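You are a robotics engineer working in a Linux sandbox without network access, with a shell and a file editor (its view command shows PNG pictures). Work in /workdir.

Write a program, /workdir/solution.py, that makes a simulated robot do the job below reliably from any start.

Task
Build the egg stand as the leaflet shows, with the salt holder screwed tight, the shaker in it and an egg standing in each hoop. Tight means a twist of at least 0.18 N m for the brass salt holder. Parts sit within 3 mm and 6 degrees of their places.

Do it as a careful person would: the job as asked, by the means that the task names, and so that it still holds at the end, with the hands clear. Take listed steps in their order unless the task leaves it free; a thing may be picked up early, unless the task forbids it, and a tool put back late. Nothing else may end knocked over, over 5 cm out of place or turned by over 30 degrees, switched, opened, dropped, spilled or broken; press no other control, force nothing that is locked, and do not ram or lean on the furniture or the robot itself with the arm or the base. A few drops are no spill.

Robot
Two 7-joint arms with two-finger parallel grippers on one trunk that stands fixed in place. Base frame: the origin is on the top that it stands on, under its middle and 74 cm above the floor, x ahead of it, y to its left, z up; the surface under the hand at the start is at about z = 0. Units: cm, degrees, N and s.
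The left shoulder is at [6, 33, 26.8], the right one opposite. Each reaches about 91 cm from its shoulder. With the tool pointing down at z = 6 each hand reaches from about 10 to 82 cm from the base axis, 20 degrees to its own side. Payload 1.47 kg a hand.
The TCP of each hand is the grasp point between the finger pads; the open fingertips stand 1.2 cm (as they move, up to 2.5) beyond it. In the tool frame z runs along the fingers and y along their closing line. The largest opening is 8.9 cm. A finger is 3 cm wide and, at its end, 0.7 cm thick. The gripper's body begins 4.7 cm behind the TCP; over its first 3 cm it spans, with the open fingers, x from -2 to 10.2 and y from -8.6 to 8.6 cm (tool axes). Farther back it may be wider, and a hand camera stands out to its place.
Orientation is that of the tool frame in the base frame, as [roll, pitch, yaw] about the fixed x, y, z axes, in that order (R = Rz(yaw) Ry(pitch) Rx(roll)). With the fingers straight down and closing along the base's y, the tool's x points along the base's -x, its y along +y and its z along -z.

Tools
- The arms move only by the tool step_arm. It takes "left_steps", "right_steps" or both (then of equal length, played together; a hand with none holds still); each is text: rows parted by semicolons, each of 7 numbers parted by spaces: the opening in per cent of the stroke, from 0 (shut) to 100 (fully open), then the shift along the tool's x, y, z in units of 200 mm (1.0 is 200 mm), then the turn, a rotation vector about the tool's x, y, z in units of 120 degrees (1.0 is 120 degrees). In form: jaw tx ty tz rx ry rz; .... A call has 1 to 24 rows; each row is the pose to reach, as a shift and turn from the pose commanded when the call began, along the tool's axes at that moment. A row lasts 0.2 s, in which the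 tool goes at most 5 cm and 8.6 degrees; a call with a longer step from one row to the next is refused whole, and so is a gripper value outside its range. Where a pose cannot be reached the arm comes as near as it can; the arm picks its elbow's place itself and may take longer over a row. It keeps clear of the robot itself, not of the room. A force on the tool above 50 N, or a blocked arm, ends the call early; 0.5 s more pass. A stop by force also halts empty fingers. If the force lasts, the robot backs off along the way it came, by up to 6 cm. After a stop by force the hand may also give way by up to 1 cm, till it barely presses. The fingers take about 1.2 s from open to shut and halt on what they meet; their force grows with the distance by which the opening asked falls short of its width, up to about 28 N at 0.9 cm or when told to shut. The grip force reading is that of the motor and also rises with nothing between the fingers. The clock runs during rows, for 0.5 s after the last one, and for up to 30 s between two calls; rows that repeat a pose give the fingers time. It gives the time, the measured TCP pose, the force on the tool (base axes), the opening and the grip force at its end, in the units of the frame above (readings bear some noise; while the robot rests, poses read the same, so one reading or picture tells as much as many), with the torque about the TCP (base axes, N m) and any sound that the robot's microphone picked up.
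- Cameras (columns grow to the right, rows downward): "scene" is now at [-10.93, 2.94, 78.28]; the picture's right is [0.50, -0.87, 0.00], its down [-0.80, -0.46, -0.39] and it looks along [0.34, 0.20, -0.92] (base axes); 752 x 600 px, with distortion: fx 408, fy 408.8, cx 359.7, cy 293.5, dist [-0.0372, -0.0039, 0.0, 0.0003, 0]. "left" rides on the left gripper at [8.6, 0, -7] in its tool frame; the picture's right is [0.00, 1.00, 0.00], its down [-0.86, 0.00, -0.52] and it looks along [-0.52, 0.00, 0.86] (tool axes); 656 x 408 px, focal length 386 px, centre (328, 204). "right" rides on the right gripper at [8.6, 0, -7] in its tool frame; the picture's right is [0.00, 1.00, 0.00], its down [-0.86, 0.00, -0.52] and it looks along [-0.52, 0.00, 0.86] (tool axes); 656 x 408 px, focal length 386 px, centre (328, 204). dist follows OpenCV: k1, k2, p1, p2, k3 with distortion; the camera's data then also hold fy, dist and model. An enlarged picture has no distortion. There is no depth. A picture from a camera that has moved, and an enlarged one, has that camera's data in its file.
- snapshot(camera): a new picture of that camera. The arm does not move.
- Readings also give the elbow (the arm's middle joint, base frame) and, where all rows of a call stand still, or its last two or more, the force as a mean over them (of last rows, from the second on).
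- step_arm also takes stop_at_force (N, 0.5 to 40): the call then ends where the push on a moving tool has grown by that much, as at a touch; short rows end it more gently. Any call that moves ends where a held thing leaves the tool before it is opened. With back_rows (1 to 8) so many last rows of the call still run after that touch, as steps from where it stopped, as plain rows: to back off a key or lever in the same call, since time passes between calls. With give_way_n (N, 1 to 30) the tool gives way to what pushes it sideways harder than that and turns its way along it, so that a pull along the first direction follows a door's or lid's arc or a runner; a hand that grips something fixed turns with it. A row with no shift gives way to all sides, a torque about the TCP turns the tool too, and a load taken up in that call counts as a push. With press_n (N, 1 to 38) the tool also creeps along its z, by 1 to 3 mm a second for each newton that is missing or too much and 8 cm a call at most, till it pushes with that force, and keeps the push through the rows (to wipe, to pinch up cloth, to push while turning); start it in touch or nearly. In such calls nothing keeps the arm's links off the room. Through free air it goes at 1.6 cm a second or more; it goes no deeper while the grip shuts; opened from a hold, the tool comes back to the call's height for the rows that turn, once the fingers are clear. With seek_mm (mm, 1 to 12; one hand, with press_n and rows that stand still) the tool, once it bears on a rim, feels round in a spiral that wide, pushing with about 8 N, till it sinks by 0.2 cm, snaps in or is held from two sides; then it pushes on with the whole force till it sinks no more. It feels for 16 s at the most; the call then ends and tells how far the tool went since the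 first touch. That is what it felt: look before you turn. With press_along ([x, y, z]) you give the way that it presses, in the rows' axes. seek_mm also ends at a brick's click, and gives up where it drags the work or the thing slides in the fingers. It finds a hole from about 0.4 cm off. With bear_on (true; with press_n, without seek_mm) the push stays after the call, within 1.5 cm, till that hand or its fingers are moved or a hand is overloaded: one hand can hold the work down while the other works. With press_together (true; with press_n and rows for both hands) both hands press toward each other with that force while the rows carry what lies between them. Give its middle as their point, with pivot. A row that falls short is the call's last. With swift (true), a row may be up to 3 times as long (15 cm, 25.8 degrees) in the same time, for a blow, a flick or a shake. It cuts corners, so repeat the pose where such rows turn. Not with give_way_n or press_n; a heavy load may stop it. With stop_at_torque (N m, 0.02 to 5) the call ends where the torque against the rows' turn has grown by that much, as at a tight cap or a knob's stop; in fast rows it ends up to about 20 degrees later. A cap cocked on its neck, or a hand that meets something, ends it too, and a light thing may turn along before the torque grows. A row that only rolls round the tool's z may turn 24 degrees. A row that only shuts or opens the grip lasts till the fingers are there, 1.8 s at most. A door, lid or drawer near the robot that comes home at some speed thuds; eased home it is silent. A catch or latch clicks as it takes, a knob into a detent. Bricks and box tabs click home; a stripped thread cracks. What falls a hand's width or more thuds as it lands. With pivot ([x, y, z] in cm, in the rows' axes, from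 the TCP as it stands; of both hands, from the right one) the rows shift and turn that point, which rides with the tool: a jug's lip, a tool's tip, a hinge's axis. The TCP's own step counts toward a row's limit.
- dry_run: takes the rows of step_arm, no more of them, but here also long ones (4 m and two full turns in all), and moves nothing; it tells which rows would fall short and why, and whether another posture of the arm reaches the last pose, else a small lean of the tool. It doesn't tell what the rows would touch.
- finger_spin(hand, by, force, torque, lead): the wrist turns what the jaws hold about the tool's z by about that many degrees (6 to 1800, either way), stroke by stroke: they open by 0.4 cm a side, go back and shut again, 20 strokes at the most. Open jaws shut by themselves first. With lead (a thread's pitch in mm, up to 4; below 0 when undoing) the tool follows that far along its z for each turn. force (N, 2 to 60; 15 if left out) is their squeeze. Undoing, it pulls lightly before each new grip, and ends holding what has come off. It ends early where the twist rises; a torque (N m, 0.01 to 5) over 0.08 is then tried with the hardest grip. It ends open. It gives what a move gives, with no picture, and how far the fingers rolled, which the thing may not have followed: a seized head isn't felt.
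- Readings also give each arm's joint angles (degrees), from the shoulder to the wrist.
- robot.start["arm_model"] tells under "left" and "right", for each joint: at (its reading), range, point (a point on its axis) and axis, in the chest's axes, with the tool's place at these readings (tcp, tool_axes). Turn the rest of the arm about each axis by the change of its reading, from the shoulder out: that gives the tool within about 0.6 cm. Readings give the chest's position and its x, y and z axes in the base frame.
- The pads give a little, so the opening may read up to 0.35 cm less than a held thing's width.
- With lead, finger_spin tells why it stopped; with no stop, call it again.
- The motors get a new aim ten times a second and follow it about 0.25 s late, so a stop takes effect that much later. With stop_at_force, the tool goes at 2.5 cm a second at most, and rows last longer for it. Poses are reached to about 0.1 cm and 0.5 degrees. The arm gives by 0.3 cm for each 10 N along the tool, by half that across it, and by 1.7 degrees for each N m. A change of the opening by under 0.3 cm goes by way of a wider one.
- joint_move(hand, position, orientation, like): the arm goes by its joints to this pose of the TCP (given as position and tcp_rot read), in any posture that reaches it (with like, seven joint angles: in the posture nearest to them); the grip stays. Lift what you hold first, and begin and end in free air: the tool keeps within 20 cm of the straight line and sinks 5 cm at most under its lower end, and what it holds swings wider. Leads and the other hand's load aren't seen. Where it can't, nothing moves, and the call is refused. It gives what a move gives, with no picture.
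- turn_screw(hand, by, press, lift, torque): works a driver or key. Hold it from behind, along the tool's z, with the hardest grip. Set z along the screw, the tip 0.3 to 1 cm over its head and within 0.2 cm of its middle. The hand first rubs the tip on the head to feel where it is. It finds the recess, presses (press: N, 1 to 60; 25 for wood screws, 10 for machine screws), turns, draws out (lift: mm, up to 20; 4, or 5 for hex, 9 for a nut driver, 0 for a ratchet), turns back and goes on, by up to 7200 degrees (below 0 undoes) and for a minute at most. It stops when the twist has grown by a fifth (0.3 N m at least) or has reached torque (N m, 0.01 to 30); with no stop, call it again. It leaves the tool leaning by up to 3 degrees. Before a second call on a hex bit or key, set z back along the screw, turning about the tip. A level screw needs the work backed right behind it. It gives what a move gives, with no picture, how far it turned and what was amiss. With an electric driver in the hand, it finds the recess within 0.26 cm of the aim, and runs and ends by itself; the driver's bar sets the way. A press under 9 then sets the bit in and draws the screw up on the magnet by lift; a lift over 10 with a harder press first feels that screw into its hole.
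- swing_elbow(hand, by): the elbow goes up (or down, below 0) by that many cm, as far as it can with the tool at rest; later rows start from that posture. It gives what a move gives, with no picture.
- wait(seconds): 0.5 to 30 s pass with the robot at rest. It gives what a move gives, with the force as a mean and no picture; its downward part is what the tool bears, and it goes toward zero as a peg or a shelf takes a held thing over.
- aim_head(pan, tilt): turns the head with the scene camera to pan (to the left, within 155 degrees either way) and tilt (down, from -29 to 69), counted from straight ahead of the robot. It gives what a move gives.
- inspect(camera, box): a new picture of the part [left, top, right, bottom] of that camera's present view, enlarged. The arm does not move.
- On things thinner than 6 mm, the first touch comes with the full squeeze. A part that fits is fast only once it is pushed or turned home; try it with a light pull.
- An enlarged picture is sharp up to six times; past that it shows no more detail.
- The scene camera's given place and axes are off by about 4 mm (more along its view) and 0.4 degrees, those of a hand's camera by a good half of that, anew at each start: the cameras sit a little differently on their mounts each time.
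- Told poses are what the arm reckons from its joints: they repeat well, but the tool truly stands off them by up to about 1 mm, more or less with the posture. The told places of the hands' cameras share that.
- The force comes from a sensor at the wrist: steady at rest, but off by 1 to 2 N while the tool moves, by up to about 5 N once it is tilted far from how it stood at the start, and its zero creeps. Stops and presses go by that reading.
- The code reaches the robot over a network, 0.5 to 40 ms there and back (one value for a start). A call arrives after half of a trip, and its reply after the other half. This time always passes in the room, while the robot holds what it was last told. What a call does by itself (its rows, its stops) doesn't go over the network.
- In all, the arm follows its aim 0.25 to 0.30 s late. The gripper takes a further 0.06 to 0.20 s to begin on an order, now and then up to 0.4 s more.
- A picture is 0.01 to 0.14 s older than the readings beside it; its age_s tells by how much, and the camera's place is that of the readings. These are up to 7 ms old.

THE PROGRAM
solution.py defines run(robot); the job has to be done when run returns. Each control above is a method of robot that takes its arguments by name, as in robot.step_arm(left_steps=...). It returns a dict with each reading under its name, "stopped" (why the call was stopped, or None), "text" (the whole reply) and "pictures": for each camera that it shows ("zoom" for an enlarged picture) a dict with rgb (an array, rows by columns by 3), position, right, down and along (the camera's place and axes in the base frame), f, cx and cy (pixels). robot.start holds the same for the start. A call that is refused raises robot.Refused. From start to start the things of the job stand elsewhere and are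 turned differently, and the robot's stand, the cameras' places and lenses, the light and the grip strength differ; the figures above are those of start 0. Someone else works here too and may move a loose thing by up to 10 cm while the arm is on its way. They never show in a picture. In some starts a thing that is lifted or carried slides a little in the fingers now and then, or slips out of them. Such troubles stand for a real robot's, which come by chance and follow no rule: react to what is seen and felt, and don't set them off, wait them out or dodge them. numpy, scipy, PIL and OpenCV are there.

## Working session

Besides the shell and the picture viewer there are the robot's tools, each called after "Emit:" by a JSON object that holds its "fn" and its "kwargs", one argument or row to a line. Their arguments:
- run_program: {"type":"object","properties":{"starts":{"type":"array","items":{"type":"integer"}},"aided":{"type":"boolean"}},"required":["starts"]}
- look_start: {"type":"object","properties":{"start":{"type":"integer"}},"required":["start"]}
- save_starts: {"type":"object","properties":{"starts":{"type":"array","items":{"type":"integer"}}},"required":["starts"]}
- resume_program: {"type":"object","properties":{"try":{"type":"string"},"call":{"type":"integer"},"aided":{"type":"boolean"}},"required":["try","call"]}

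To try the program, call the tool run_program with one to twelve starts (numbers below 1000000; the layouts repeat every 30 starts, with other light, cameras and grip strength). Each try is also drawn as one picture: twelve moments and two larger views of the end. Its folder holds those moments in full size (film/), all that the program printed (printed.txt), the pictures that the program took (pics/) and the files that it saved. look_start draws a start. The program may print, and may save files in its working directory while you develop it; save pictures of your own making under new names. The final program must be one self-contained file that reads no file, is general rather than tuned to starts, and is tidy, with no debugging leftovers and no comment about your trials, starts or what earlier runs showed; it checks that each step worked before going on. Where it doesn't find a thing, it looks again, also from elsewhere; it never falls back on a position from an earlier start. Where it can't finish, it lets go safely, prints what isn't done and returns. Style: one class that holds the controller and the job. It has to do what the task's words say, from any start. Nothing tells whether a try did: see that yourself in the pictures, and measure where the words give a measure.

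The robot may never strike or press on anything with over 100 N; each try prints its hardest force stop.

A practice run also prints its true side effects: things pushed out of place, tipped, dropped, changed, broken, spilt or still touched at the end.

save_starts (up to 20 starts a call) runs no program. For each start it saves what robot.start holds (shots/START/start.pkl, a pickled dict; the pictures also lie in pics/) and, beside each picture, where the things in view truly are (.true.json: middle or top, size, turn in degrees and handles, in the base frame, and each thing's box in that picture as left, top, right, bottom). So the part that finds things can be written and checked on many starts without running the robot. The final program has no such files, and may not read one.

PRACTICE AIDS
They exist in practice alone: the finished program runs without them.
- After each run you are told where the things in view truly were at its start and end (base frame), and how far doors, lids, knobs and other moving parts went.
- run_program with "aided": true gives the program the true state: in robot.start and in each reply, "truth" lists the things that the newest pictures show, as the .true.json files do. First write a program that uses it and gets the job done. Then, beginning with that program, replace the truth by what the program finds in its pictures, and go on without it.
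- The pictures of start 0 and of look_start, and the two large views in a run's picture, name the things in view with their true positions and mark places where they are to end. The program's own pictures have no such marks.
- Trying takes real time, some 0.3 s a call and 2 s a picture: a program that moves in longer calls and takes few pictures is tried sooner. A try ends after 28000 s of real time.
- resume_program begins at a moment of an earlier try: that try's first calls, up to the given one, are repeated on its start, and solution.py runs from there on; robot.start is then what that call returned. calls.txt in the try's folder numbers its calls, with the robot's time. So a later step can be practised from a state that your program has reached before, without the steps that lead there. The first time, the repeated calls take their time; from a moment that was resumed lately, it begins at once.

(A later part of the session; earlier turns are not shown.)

```bash
cd /workdir && ls src && wc -l src/*.py && cat src/*.py > solution.py && python3 -c "import solution" && grep -n "no way out" -B30 -A6 src/*.py | head -120
```

```text
a_head.py
b_shapes.py
c_vision.py
d_detect.py
e_motion.py
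g_job.py
h_look.py
i_work.py
    65 src/a_head.py
   103 src/b_shapes.py
   206 src/c_vision.py
   307 src/d_detect.py
   317 src/e_motion.py
   280 src/g_job.py
   250 src/h_look.py
   469 src/i_work.py
  1997 total
src/g_job.py-249-            except self.robot.Refused:
src/g_job.py-250-                return False
src/g_job.py-251-            arm.aim = (place, frame)
src/g_job.py-252-        return True
src/g_job.py-253-
src/g_job.py-254-    def go_to_any(self, arm, tcps, tools, costs, postures):
src/g_job.py-255-        """Goes to the cheapest of some rated poses that it can; gives its index, or None if none is reached."""
src/g_job.py-256-        costs = costs.copy()
src/g_job.py-257-        for _ in range(5):
src/g_job.py-258-            best = int(np.argmin(costs))
src/g_job.py-259-            if not np.isfinite(costs[best]):
src/g_job.py-260-                break
src/g_job.py-261-            if self.travel(arm, postures[best], tcps[best], tools[best]):
src/g_job.py-262-                return best
src/g_job.py-263-            costs += 3.0 * (np.abs(postures - postures[best]).max(1) < 35.0)
src/g_job.py-264-            costs[best] = np.inf
src/g_job.py-265-        return None
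src/g_job.py-266-
src/g_job.py-267-    def reach_any(self, arm, tcps, tools, extra):
src/g_job.py-268-        """Goes to the handiest of some poses, each with an extra cost; gives its index, or None."""
src/g_job.py-269-        costs, postures = self.rate(arm, tcps[:, None], tools, float(self.reading(arm, "width")))
src/g_job.py-270-        return self.go_to_any(arm, tcps, tools, costs + extra, postures)
src/g_job.py-271-
src/g_job.py-272-    def park(self, arm):
src/g_job.py-273-        """Takes an arm out of the way, high up at its own side."""
src/g_job.py-274-        if not arm.parked:
src/g_job.py-275-            side = SIDE[arm.name]
src/g_job.py-276-            places = np.array([[21.0, side * 75, 40.0], [26.0, side * 70, 44.0], [18.0, side * 68, 48.0]])
src/g_job.py-277-            tools = tool_axes(side * np.array([-20.0, -40.0, -90.0]))
src/g_job.py-278-            if self.reach_any(arm, places, tools, np.array([0, 2, 3])) is None:
src/g_job.py:279:                raise RuntimeError(f"the {arm.name} arm finds no way out")
src/g_job.py-280-            arm.parked, arm.rest = True, self.reading(arm, "joint angles")
```

```bash
cd /workdir && N=60 python3 dev/sum.py 031_start180 | cut -c1-200 | tail -70
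```

```text
== 031_start180 end t 648.3 cpu 120.466200817 roll 0 tilts [] other 0 noway 0
   LOOK DROP brass stem [16.4 11.12 12.58] stand [24.44 9.63]
   Setback: the brass stem slipped out of the fingers.
   LOOK AGAIN [15.64 10.35 9.15] call 59
   65 REFUSED joint_move it found no way there; nothing moved [ 78. -2. 0. 114. 2. 57. -13.] [16. 17. 27.] from [74.6, -17.2, 2.8, 110.5, 3.1, 76.8, -13.1] [14.1, 8.96
   REVIEW-BAD 3 brass stem [24.29 9.67 3.83] tilt 0.0 err [13.09 -2.13 2.73] truetilt 90 sup 0.17 score 0.00
   STUDY brass stem [11.19 11.89 0.94] tilt 89.9 err [-0.01 0.09 -0.16] truetilt 90 score 0.76
   PICK brass stem [ 9.59 12.46 0.94] right cost 6.9 tilt 0 yaw -199 cpu 2.4 call 75
   CARRY None tilt -0 yaw -200 call 86
   CARRY [32. 24.5 0. ] table tilt -0 yaw -150 call 87
   grip brass stem [33.59 25.48 8.24] tilt 90.2 err [-0.01 0.08 -0.06] truetilt 90 moved [ 0.76 -0.06 -0.03] turned 0.1 True
   STUDY brass stem [32.02 24.56 0.92] tilt 89.7 err [ 0.02 0.16 -0.18] truetilt 90 score 0.80
   brass stem 125 t242 step_arm r {'stop_at_force': 6.0} p[25.23, 7.99, 15.37] F[-0.6, -1.0, -0.9] M[-0.03, -0.13, -0.15] w2.11 g16.8 stopped in row 11 (right hand)
   brass stem 129 t246 step_arm r {'stop_at_force': 7.5} p[25.24, 7.99, 15.37] F[-0.9, -0.9, -1.0] M[-0.01, -0.11, -0.16] w2.11 g16.7 stopped in row 6 (right hand):
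   black stem 180 t326 step_arm r p[8.36, 11.62, 12.41] F[0.0, 0.0, 0.1] M[0.02, -0.01, 0.0] w1.65 g0.1 stopped in row 4 (right hand): the held thing left the tool
   Setback: the black stem slipped out of the fingers.
   LOOK AGAIN [ 8.04 11.44 7.93] call 181
   REVIEW-BAD 3 black stem [24.32 9.81 9.44] tilt 0.0 err [11.22 3.61 8.34] truetilt 90 sup 0.44 score 0.00
   STUDY black stem [13.13 6.33 0.96] tilt 89.7 err [ 0.03 0.13 -0.14] truetilt 90 score 0.76
   LOOK DROP black stem [13.84 6.3 11.76] stand [24.42 9.71]
   Setback: the black stem slipped out of the fingers.
   LOOK AGAIN [10.76 6.38 10.25] call 207
   REVIEW-BAD 3 black stem [24.4 9.72 9.47] tilt 0.0 err [16.3 6.42 8.37] truetilt 90 sup 0.42 score 0.01
   PICK black stem [12.1 40.33 1.2 ] left cost 7.5 tilt 30 yaw 30 cpu 0.1 call 215
   Setback: the black stem is not where it was seen.
   LOOK AGAIN [14.1 41.47 1.2 ] call 224
   266 REFUSED joint_move it found no way there; nothing moved [ 49. 45. 35. 83. -42. 51. -128.] [27. 32. 11.] from [70.0, 68.8, 8.8, 28.2, -8.3, 83.3, -76.0] [27.
   SIGHT refuted black stem [29.08 34.7 2.29] tilt 0.0 err [20.98 31.4 1.19] truetilt 90
   Setback: the black stem is not where it was seen.
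   LOOK AGAIN [29.08 34.7 2.29] call 268
   310 REFUSED joint_move it found no way there; nothing moved [ 61. 65. 35. 45. -23. 65. -38.] [22. 40. 12.] from [72.5, 64.9, -2.3, 38.5, 16.6, 70.7, 111.8] [24.39, 39
   311 REFUSED joint_move it found no way there; nothing moved [ 75. 51. 0. 66. 10. 51. 145.] [23. 38. 11.] from [72.5, 64.9, -2.3, 38.5, 16.6, 70.7, 111.8] [24.39, 39
   312 REFUSED joint_move it found no way there; nothing moved [ 72. 37. -2. 50. 15. 86. 115.] [22. 31. 33.] from [72.5, 64.9, -2.3, 38.5, 16.6, 70.7, 111.8] [24.39, 39
   313 REFUSED joint_move it found no way there; nothing moved [ 72. 37. -2. 50. 15. 86. 115.] [22. 31. 33.] from [72.5, 64.9, -2.3, 38.5, 16.6, 70.7, 111.8] [24.39, 39
   314 REFUSED joint_move it found no way there; nothing moved [ 72. 37. -2. 50. 15. 86. 115.] [22. 31. 33.] from [72.5, 64.9, -2.3, 38.5, 16.6, 70.7, 111.8] [24.39, 39
   SIGHT refuted black stem [21.82 41.56 2.3 ] tilt 0.0 err [13.72 38.26 1.2 ] truetilt 90
   Setback: the right arm finds no way out.
   320 REFUSED joint_move it found no way there; nothing moved [ 61. 65. 35. 45. -23. 65. -38.] [22. 40. 12.] from [71.6, 63.8, 0.7, 40.6, 13.5, 69.2, 112.8] [24.31, 39.
   321 REFUSED joint_move it found no way there; nothing moved [ 75. 51. 0. 66. 10. 51. 145.] [23. 38. 11.] from [71.6, 63.8, 0.7, 40.6, 13.5, 69.2, 112.8] [24.31, 39.
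   322 REFUSED joint_move it found no way there; nothing moved [ 71. 37. 1. 52. 13. 85. 116.] [22. 31. 33.] from [71.6, 63.8, 0.7, 40.6, 13.5, 69.2, 112.8] [24.31, 39.
   323 REFUSED joint_move it found no way there; nothing moved [ 71. 37. 1. 52. 13. 85. 116.] [22. 31. 33.] from [71.6, 63.8, 0.7, 40.6, 13.5, 69.2, 112.8] [24.31, 39.
   324 REFUSED joint_move it found no way there; nothing moved [ 71. 37. 1. 52. 13. 85. 116.] [22. 31. 33.] from [71.6, 63.8, 0.7, 40.6, 13.5, 69.2, 112.8] [24.31, 39.
   SIGHT refuted black stem [21.82 41.56 2.3 ] tilt 0.0 err [13.72 38.26 1.2 ] truetilt 90
   Setback: the right arm finds no way out.
   330 REFUSED joint_move it found no way there; nothing moved [ 61. 65. 35. 45. -23. 65. -38.] [22. 40. 12.] from [73.2, 63.5, -3.7, 41.1, 17.8, 69.3, 111.3] [24.4, 39.
   331 REFUSED joint_move it found no way there; nothing moved [ 75. 51. 0. 66. 10. 51. 145.] [23. 38. 11.] from [73.2, 63.5, -3.7, 41.1, 17.8, 69.3, 111.3] [24.4, 39.
   332 REFUSED joint_move it found no way there; nothing moved [ 73. 37. -4. 52. 16. 85. 115.] [22. 31. 33.] from [73.2, 63.5, -3.7, 41.1, 17.8, 69.3, 111.3] [24.4, 39.
   333 REFUSED joint_move it found no way there; nothing moved [ 73. 37. -4. 52. 16. 85. 115.] [22. 31. 33.] from [73.2, 63.5, -3.7, 41.1, 17.8, 69.3, 111.3] [24.4, 39.
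   334 REFUSED joint_move it found no way there; nothing moved [ 73. 37. -4. 52. 16. 85. 115.] [22. 31. 33.] from [73.2, 63.5, -3.7, 41.1, 17.8, 69.3, 111.3] [24.4, 39.
   SIGHT refuted black stem [21.82 41.56 2.3 ] tilt 0.0 err [13.72 38.26 1.2 ] truetilt 90
   Setback: the right arm finds no way out.
   340 REFUSED joint_move it found no way there; nothing moved [ 61. 65. 35. 45. -23. 65. -38.] [22. 40. 12.] from [72.7, 64.6, -2.4, 39.1, 16.2, 70.4, 112.1] [24.39, 39
   341 REFUSED joint_move it found no way there; nothing moved [ 75. 51. 0. 66. 10. 51. 145.] [23. 38. 11.] from [72.7, 64.6, -2.4, 39.1, 16.2, 70.4, 112.1] [24.39, 39
   342 REFUSED joint_move it found no way there; nothing moved [ 72. 37. -2. 51. 15. 86. 115.] [22. 31. 33.] from [72.7, 64.6, -2.4, 39.1, 16.2, 70.4, 112.1] [24.39, 39
   343 REFUSED joint_move it found no way there; nothing moved [ 72. 37. -2. 51. 15. 86. 115.] [22. 31. 33.] from [72.7, 64.6, -2.4, 39.1, 16.2, 70.4, 112.1] [24.39, 39
   344 REFUSED joint_move it found no way there; nothing moved [ 72. 37. -2. 51. 15. 86. 115.] [22. 31. 33.] from [72.7, 64.6, -2.4, 39.1, 16.2, 70.4, 112.1] [24.39, 39
   SIGHT refuted black stem [21.82 41.56 2.3 ] tilt 0.0 err [13.72 38.26 1.2 ] truetilt 90
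   Setback: the right arm finds no way out.
   350 REFUSED joint_move it found no way there; nothing moved [ 61. 65. 35. 45. -23. 65. -38.] [22. 40. 12.] from [71.4, 64.8, 0.9, 38.8, 13.4, 70.3, 112.7] [24.34, 39.
   351 REFUSED joint_move it found no way there; nothing moved [ 75. 51. 0. 66. 10. 51. 145.] [23. 38. 11.] from [71.4, 64.8, 0.9, 38.8, 13.4, 70.3, 112.7] [24.34, 39.
   352 REFUSED joint_move it found no way there; nothing moved [ 70. 37. 1. 51. 13. 86. 116.] [22. 31. 33.] from [71.4, 64.8, 0.9, 38.8, 13.4, 70.3, 112.7] [24.34, 39.
```

```bash
cd /workdir && cat src/g_job.py
```

```text
# ---------------------------------------------------------------- the job

# The parts in the leaflet's order: where their undersides go, in the foot's frame, and the height they come in at.
SPOTS = {"brass stem": [2.2 * UP], "carrier": [5.6 * UP], "black stem": [7.4 * UP], "holder": [12.0 * UP],
         "shaker": [13.7 * UP], "egg": list(HOOP_PLACES + 4.85 * UP)}
ON_ROD = ("brass stem", "carrier", "black stem", "holder")
HOVER = {**dict.fromkeys(ON_ROD, ROD_TOP + 3.0), "shaker": 18.0, "egg": 11.5}
CHECK_HEIGHT = {**dict.fromkeys(ON_ROD, ROD_TOP + 0.6), "shaker": 16.2, "egg": 6.2}
THREADED, THREAD_START = ROD_TOP - 0.5, 12.65       # heights of an underside that is on the rod, and on its thread
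THREAD_PITCH_MM, FIRST_TURN = 1.25, 110.0           # the first turn is made without letting go
TIGHT = 0.28                                        # N m
TALL, CLUTTER = 27.0, 2.7                           # heights taken for unknown things far from the parts, and near
GIVE = 0.02                                         # cm that a seat is shifted for each N of sideways push
SURVEY_HEIGHT = 47.0
SURVEY = {"left": [(42, 48, -90), (12, 60, -90), (42, 18, -90), (18, 14, -60)],
          "right": [(18, -12, 60), (42, -6, 90), (40, -36, 90)]}
SWIVELS = np.array([0.0, 35.0, -35.0, 70.0, -70.0])
# Shifts of the tool (outward from its shoulder, sideways, up) by which a way may begin and end.
RETREATS = np.array([(0, 0, 5), (0, 0, 11), (0, 0, 18), (0, 0, 27), (8, 0, 3), (8, 0, 12), (-8, 0, 12), (-8, 0, 22),
                     (12, 0, 27), (-16, 0, 30)], float)
JOINT_SWEEP = np.array([0.6, 0.6, 0.4, 0.5, 0.2, 0.2, 0.1])


class EggStandBuilder:
    """Drives the two arms, one at a time, and builds the stand. A step that fails raises RuntimeError."""

    def __init__(self, robot):
        self.robot = robot
        self.now = dict(robot.start)
        chest = np.array(self.now["chest position"], float)
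        self.arms = [Record(name=hand, chain=arm_chain(self.now["arm_model"][hand], chest), mount=np.zeros(6),
                            wood=None, opening=FULL_OPENING, aim=None, held=None, unloaded=None, puts=0, way_out=[],
                            parked=False, rest=np.array(self.now[f"{hand}_joint angles"], float)) for hand in HANDS]
        self.leaflet = None
        self.stand = None
        self.stand_found = False    # whether the last look from around the stand showed it
        self.fitted = []        # parts on the stand, in the foot's frame
        self.loose = []         # parts still to be fitted
        self.tight = False
        self.doubt = None       # a place that needs another look
        self.refuted = []       # sightings that a close look did not bear out
        self.shunned = []       # tool poses that did not work out
        self.surveys = 0
        self.detours = 0        # times that the part in work was set down on the table
        self.tall = np.zeros(MAP.shape[:2], bool)
        self.to_tall = np.zeros(MAP.shape[:2])
        self.to_clutter = np.zeros(MAP.shape[:2])

    # ------------------------------------------------------------ moving

    def call(self, arm, control, **arguments):
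        """Uses one control of the robot and checks that nothing slipped; gives why it stopped early, or None."""
        reply = getattr(self.robot, control)(**arguments)
        self.now.update(reply)
        if arm.held is not None and self.reading(arm, "width") < arm.opening + 0.12:
            lost, arm.held, arm.aim = from_frame(arm.held, *self.pose(arm)), None, None
            self.doubt = lost.origin
            raise RuntimeError(f"the {lost.kind} slipped out of the fingers")
        return reply["stopped"]

    def reading(self, arm, name):
        return np.array(self.now[f"{arm.name}_{name}"], float)

    def pose(self, arm):
        axes = Rotation.from_euler("xyz", self.reading(arm, "tcp_rot"), degrees=True).as_matrix()
        return self.reading(arm, "position"), axes

    def felt(self, arm):
        """The force on a resting tool."""
        self.call(arm, "wait", seconds=0.5)
        return self.reading(arm, "mean force")

    def other(self, arm):
        return self.arms[arm is self.arms[0]]

    def aim(self, arm):
        """The pose last commanded, or the measured one where the arm did not get there."""
        tcp, tool = self.pose(arm)
        if arm.aim is None or np.linalg.norm(arm.aim[0] - tcp) > 0.5 or np.trace(arm.aim[1].T @ tool) < 2.998:
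            arm.aim = (tcp, tool)
        return arm.aim

    def rows(self, arm, places, tool, step):
        """Rows for straight moves through places, turning to tool on the first leg; and the pose of each."""
        start, axes = self.aim(arm)
        twist = np.zeros(3) if tool is None else Rotation.from_matrix(axes.T @ tool).as_rotvec(degrees=True)
        rows = [np.zeros(6)]
        for place in np.atleast_2d(places):
            leg = np.concatenate([axes.T @ (place - start), twist]) - rows[-1]
            count = max(1, math.ceil(max(np.linalg.norm(leg[:3]) / step, np.linalg.norm(leg[3:]) / 5)))
            rows += list(rows[-1] + np.linspace(0, leg, count + 1)[1:])
        jaw = 100 * arm.opening / FULL_OPENING
        texts = [" ".join(f"{v:.6f}" for v in (jaw, *row[:3] / 20, *row[3:] / 120)) for row in rows[1:]]
        return texts, [(start + axes @ row[:3], axes @ turn(row[3:])) for row in rows[1:]]

    def glide(self, arm, places, tool=None, step=2.0, **limits):
        """Moves in straight lines through places; tells whether it got there without a stop."""
        for place in np.atleast_2d(places):
            while True:
                rows, poses = self.rows(arm, place, tool, step)
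                stopped = self.call(arm, "step_arm", **{f"{arm.name}_steps": "; ".join(rows[:24])}, **limits)
                arm.aim = None if stopped else poses[:24][-1]
                if stopped or np.linalg.norm(self.pose(arm)[0] - arm.aim[0]) > 1.0:
                    return False
                if len(rows) <= 24:
                    break
        return True

    def set_jaws(self, arm, opening):
        arm.opening = min(opening, FULL_OPENING)
        row = f"{100 * arm.opening / FULL_OPENING:.5f} 0 0 0 0 0 0"
        self.call(arm, "step_arm", **{f"{arm.name}_steps": "; ".join([row] * 3)})

    def can_glide(self, arm, places, tool):
        rows = "; ".join(self.rows(arm, places, tool, 4.0)[0])
        return "fall short" not in self.robot.dry_run(**{f"{arm.name}_steps": rows})["text"]

    def withdraw(self, arm):
        """Goes back up the way that the hand came down."""
        while arm.way_out:
            if arm.way_out[0][2] > self.pose(arm)[0][2]:
                self.glide(arm, arm.way_out[0])
            del arm.way_out[0]

    # ------------------------------------------------------------ keeping clear

    def on_stand(self):
        return [from_frame(thing, self.stand.origin, self.stand.axes) for thing in self.fitted]

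    def things(self):
        return self.loose + ([] if self.stand is None else [self.stand] + self.on_stand())

    def room_gap(self, arm, balls, ignore=None):
        """Least distance from the balls of each pose to all that stands about, the other arm at rest included."""
        columns = robot_columns() + [c for thing in self.things() if thing is not ignore for c in thing_columns(thing)]
        gap = column_gap(balls, columns)
        if self.leaflet is not None:
            gap = np.minimum(gap, leaflet_gap(balls, self.leaflet) - 1.0)
        cells, z, radius = map_cell(balls), balls[..., 2], balls[..., 3]
        tall = np.hypot(self.to_tall[cells], (z - TALL).clip(0)) - radius
        low = np.minimum(np.hypot(self.to_clutter[cells], (z - CLUTTER).clip(0)), z - 0.3) - radius
        low = np.where(radius > 0.9, low, 99.0)     # the fingers may go in among low things
        tcp, tool, joints, _ = forward(self.other(arm).chain, self.other(arm).rest)
        other_arm = np.concatenate([link_balls(joints), placed(BODY_BALLS[8:], tcp, tool)], 1)
        return np.min([gap, tall.min(1), low.min(1), gap_between(balls, other_arm) - 2.0], 0)

    def arm_gap(self, arm, postures):
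        """Least distance from the links to the room, and from the hand to its own upper arm."""
        tcp, tool, joints, _ = forward(arm.chain, postures)
        links = link_balls(joints)
        own = gap_between(np.concatenate([placed(BODY_BALLS[8:], tcp, tool), links[:, -1:]], 1), links[:, :3])
        return np.minimum(self.room_gap(arm, links[:, 3:]), own)

    def rate(self, arm, paths, tools, opening, ignore=None):
        """The cost of each straight path of the tool (inf if it can't be done), and the best posture to begin it."""
        count, stops = paths.shape[:2]
        balls = placed(hand_balls(opening), paths.reshape(-1, 3), np.repeat(tools, stops, 0))
        gap = self.room_gap(arm, balls, ignore).reshape(count, stops).min(1)
        costs, postures = np.full(count, np.inf), np.zeros((count, 7))
        free = np.flatnonzero(gap > 0.0)
        if len(free) == 0:
            return costs, postures
        index, swivel = np.repeat(free, len(SWIVELS)), np.tile(SWIVELS, len(free))
        first, good = postures_for(arm.chain, paths[index, 0], tools[index], swivel)
        last, also = inverse(arm.chain, paths[index, -1], tools[index], first, rounds=10)
        link_gap = np.minimum(self.arm_gap(arm, first), self.arm_gap(arm, last))
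        room = np.minimum(joint_room(arm.chain, first), joint_room(arm.chain, last))
        stretch = np.maximum(first[:, 3], last[:, 3])
        cost = (0.5 / (gap[index].clip(0, 2.0) + 0.1) + ramp(link_gap, 5.0, 0.0) + 2 * ramp(room, 25.0, 3.0)
                + 2 * ramp(stretch, 135.0, 165.0) + np.abs(swivel) / 140
                + np.abs(first - self.reading(arm, "joint angles")).max(1) / 900)
        cost[~good | ~also | (link_gap < 0.0) | (room < 3.0) | (np.abs(last - first).max(1) > 60.0)] = np.inf
        best = cost.reshape(-1, len(SWIVELS)).argmin(1) + len(SWIVELS) * np.arange(len(free))
        costs[free], postures[free] = cost[best], first[best]
        for name, tcp, tool in self.shunned:
            near = (np.linalg.norm(paths[:, -1] - tcp, axis=1) < 3.0) & (np.einsum("nij,ij->n", tools, tool) > 2.85)
            costs += 3.0 * near * (name == arm.name)
        return costs, postures

    def way_is_clear(self, arm, way, widening=0.05):
        """Whether the arm keeps clear while its joints go evenly through these postures.

        The room asked for is that at the way's ends, and grows by widening for each cm from them.
        """
        legs = [np.linspace(a, b, 2 + int(np.abs(b - a) @ JOINT_SWEEP)) for a, b in zip(way, way[1:])]
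        postures = np.concatenate(legs)
        tcp, tool, _, _ = forward(arm.chain, postures)
        balls = hand_balls(float(self.reading(arm, "width")))
        if arm.held is not None:
            balls = np.concatenate([balls, thing_balls(arm.held)])
        balls = placed(balls, tcp, tool)
        gap = np.minimum(self.room_gap(arm, balls), self.arm_gap(arm, postures) + 1.0)
        gone = np.append(0.0, np.cumsum(np.linalg.norm(np.diff(balls[..., :3], axis=0), axis=-1).max(1)))
        wanted = np.minimum(min(gap[0], 1.5) + widening * gone, min(gap[-1], 1.5) + widening * (gone[-1] - gone))
        return bool(np.all(gap > np.minimum(wanted - 0.3, 2.0)))

    def retreats(self, arm, posture):
        """The clear ways of one step from a posture, each with its length, and that of no step."""
        vias, usable = shifted_postures(arm.chain, posture, RETREATS)
        return [(0.0, [])] + [(np.linalg.norm(shift), [via]) for shift, via in zip(RETREATS[usable], vias[usable])
                              if self.way_is_clear(arm, [posture, via])]

    def find_way(self, arm, goal):
        """Postures that lead to goal, as low and direct as is clear; None if there is no way."""
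        start = self.reading(arm, "joint angles")
        if self.way_is_clear(arm, [start, goal]):
            return [start, goal]
        ups, downs = (self.retreats(arm, posture) for posture in (start, goal))
        for _, vias in sorted(((a + b, up + down) for a, up in ups for b, down in downs), key=lambda way: way[0]):
            if self.way_is_clear(arm, [start, *vias, goal]):
                return [start, *vias, goal]
        return self.explore(arm, start, goal)

    def explore(self, arm, start, goal):
        """Grows ways from both ends by steps of chance, mostly upward, till two of them can be joined."""
        chance, trees = np.random.default_rng(len(self.shunned)), ([[start]], [[goal]])
        for _ in range(250):
            side = int(len(trees[0]) * chance.uniform(0.5, 2.0) > len(trees[1]))
            way = trees[side][chance.integers(len(trees[side]))]
            toward = (trees[1 - side][0][0] - way[-1]) * chance.uniform(0.0, 0.5, 7) * (len(way) > 1)
            shift = chance.uniform([-10.0, -10.0, 0.0], [10.0, 10.0, 16.0], (1, 3))
            (via,), (usable,) = shifted_postures(arm.chain, way[-1] + toward, shift)
            if usable and self.way_is_clear(arm, [*way, via], 0.015):
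                trees[side].append([*way, via])
                for rest in sorted(trees[1 - side], key=lambda rest: np.abs(rest[-1] - via) @ JOINT_SWEEP)[:2]:
                    whole = [*way, via, *rest[::-1]][::1 - 2 * side]
                    if self.way_is_clear(arm, [via, rest[-1]]) and self.way_is_clear(arm, whole, 0.015):
                        return whole
        return None

    def travel(self, arm, goal, tcp, tool):
        """Goes by the joints to a pose, in the posture goal; tells whether it got there."""
        way = self.find_way(arm, goal)
        if way is None:
            return False
        arm.parked = False
        legs = [np.linspace(a, b, 2 + int(np.abs(b - a)[:6].max() / 60))[1:] for a, b in zip(way, way[1:])]
        postures = np.concatenate(legs)
        places, frames, _, _ = forward(arm.chain, postures)
        places[-1], frames[-1] = tcp, tool
        for place, frame, posture in zip(places, frames, postures):
            try:
                if self.call(arm, "joint_move", hand=arm.name, position=place.tolist(), like=posture.tolist(),
                             orientation=Rotation.from_matrix(frame).as_euler("xyz", degrees=True).tolist()):
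                    arm.aim = None
                    return False
            except self.robot.Refused:
                return False
            arm.aim = (place, frame)
        return True

    def go_to_any(self, arm, tcps, tools, costs, postures):
        """Goes to the cheapest of some rated poses that it can; gives its index, or None if none is reached."""
        costs = costs.copy()
        for _ in range(5):
            best = int(np.argmin(costs))
            if not np.isfinite(costs[best]):
                break
            if self.travel(arm, postures[best], tcps[best], tools[best]):
                return best
            costs += 3.0 * (np.abs(postures - postures[best]).max(1) < 35.0)
            costs[best] = np.inf
        return None

    def reach_any(self, arm, tcps, tools, extra):
        """Goes to the handiest of some poses, each with an extra cost; gives its index, or None."""
        costs, postures = self.rate(arm, tcps[:, None], tools, float(self.reading(arm, "width")))
        return self.go_to_any(arm, tcps, tools, costs + extra, postures)

    def park(self, arm):
        """Takes an arm out of the way, high up at its own side."""
        if not arm.parked:
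            side = SIDE[arm.name]
            places = np.array([[21.0, side * 75, 40.0], [26.0, side * 70, 44.0], [18.0, side * 68, 48.0]])
            tools = tool_axes(side * np.array([-20.0, -40.0, -90.0]))
            if self.reach_any(arm, places, tools, np.array([0, 2, 3])) is None:
                raise RuntimeError(f"the {arm.name} arm finds no way out")
            arm.parked, arm.rest = True, self.reading(arm, "joint angles")
```

```bash
cd /workdir && sed -n 296,322p runs/031_start180/calls.txt | cut -c1-260; grep -n "^ *30[0-9] \|^ *31[0-9] " runs/031_start180/log.txt | cut -c1-330 | head -30
```

```text
296 545.6 s snapshot
297 547.2 s joint_move
298 547.2 s snapshot
299 549.0 s joint_move
300 549.0 s snapshot
301 558.7 s step_arm
302 561.6 s joint_move
303 564.2 s joint_move
304 565.6 s joint_move
305 565.6 s snapshot
306 570.4 s joint_move
307 570.4 s inspect
308 574.1 s step_arm
309 578.8 s joint_move
310 578.8 s snapshot
311 583.6 s joint_move
312 583.6 s inspect
313 587.2 s step_arm
314 591.8 s joint_move
315 591.9 s snapshot
316 596.6 s joint_move
317 596.7 s inspect
318 600.1 s step_arm
319 604.8 s joint_move
320 604.8 s snapshot
321 609.6 s joint_move
322 609.6 s inspect
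166:   303 t559 step_arm r  p[40.5, -39.19, 36.59] F[0.54, 0.18, -0.32] M[-0.05, 0.08, -0.05] w3.96 g0.1 
167:310 REFUSED joint_move it found no way there; nothing moved [ 61.  65.  35.  45. -23.  65. -38.] [22. 40. 12.] from [72.5, 64.9, -2.3, 38.5, 16.6, 70.7, 111.8] [24.39, 39.05, 10.94]
168:311 REFUSED joint_move it found no way there; nothing moved [ 75.  51.   0.  66.  10.  51. 145.] [23. 38. 11.] from [72.5, 64.9, -2.3, 38.5, 16.6, 70.7, 111.8] [24.39, 39.05, 10.94]
169:312 REFUSED joint_move it found no way there; nothing moved [ 72.  37.  -2.  50.  15.  86. 115.] [22. 31. 33.] from [72.5, 64.9, -2.3, 38.5, 16.6, 70.7, 111.8] [24.39, 39.05, 10.94]
170:313 REFUSED joint_move it found no way there; nothing moved [ 72.  37.  -2.  50.  15.  86. 115.] [22. 31. 33.] from [72.5, 64.9, -2.3, 38.5, 16.6, 70.7, 111.8] [24.39, 39.05, 10.94]
171:314 REFUSED joint_move it found no way there; nothing moved [ 72.  37.  -2.  50.  15.  86. 115.] [22. 31. 33.] from [72.5, 64.9, -2.3, 38.5, 16.6, 70.7, 111.8] [24.39, 39.05, 10.94]
175:   315 t574 step_arm r  p[24.39, 39.05, 10.97] F[-0.37, 0.05, -0.29] M[0.01, -0.03, 0.0] w3.96 g0.1 
```

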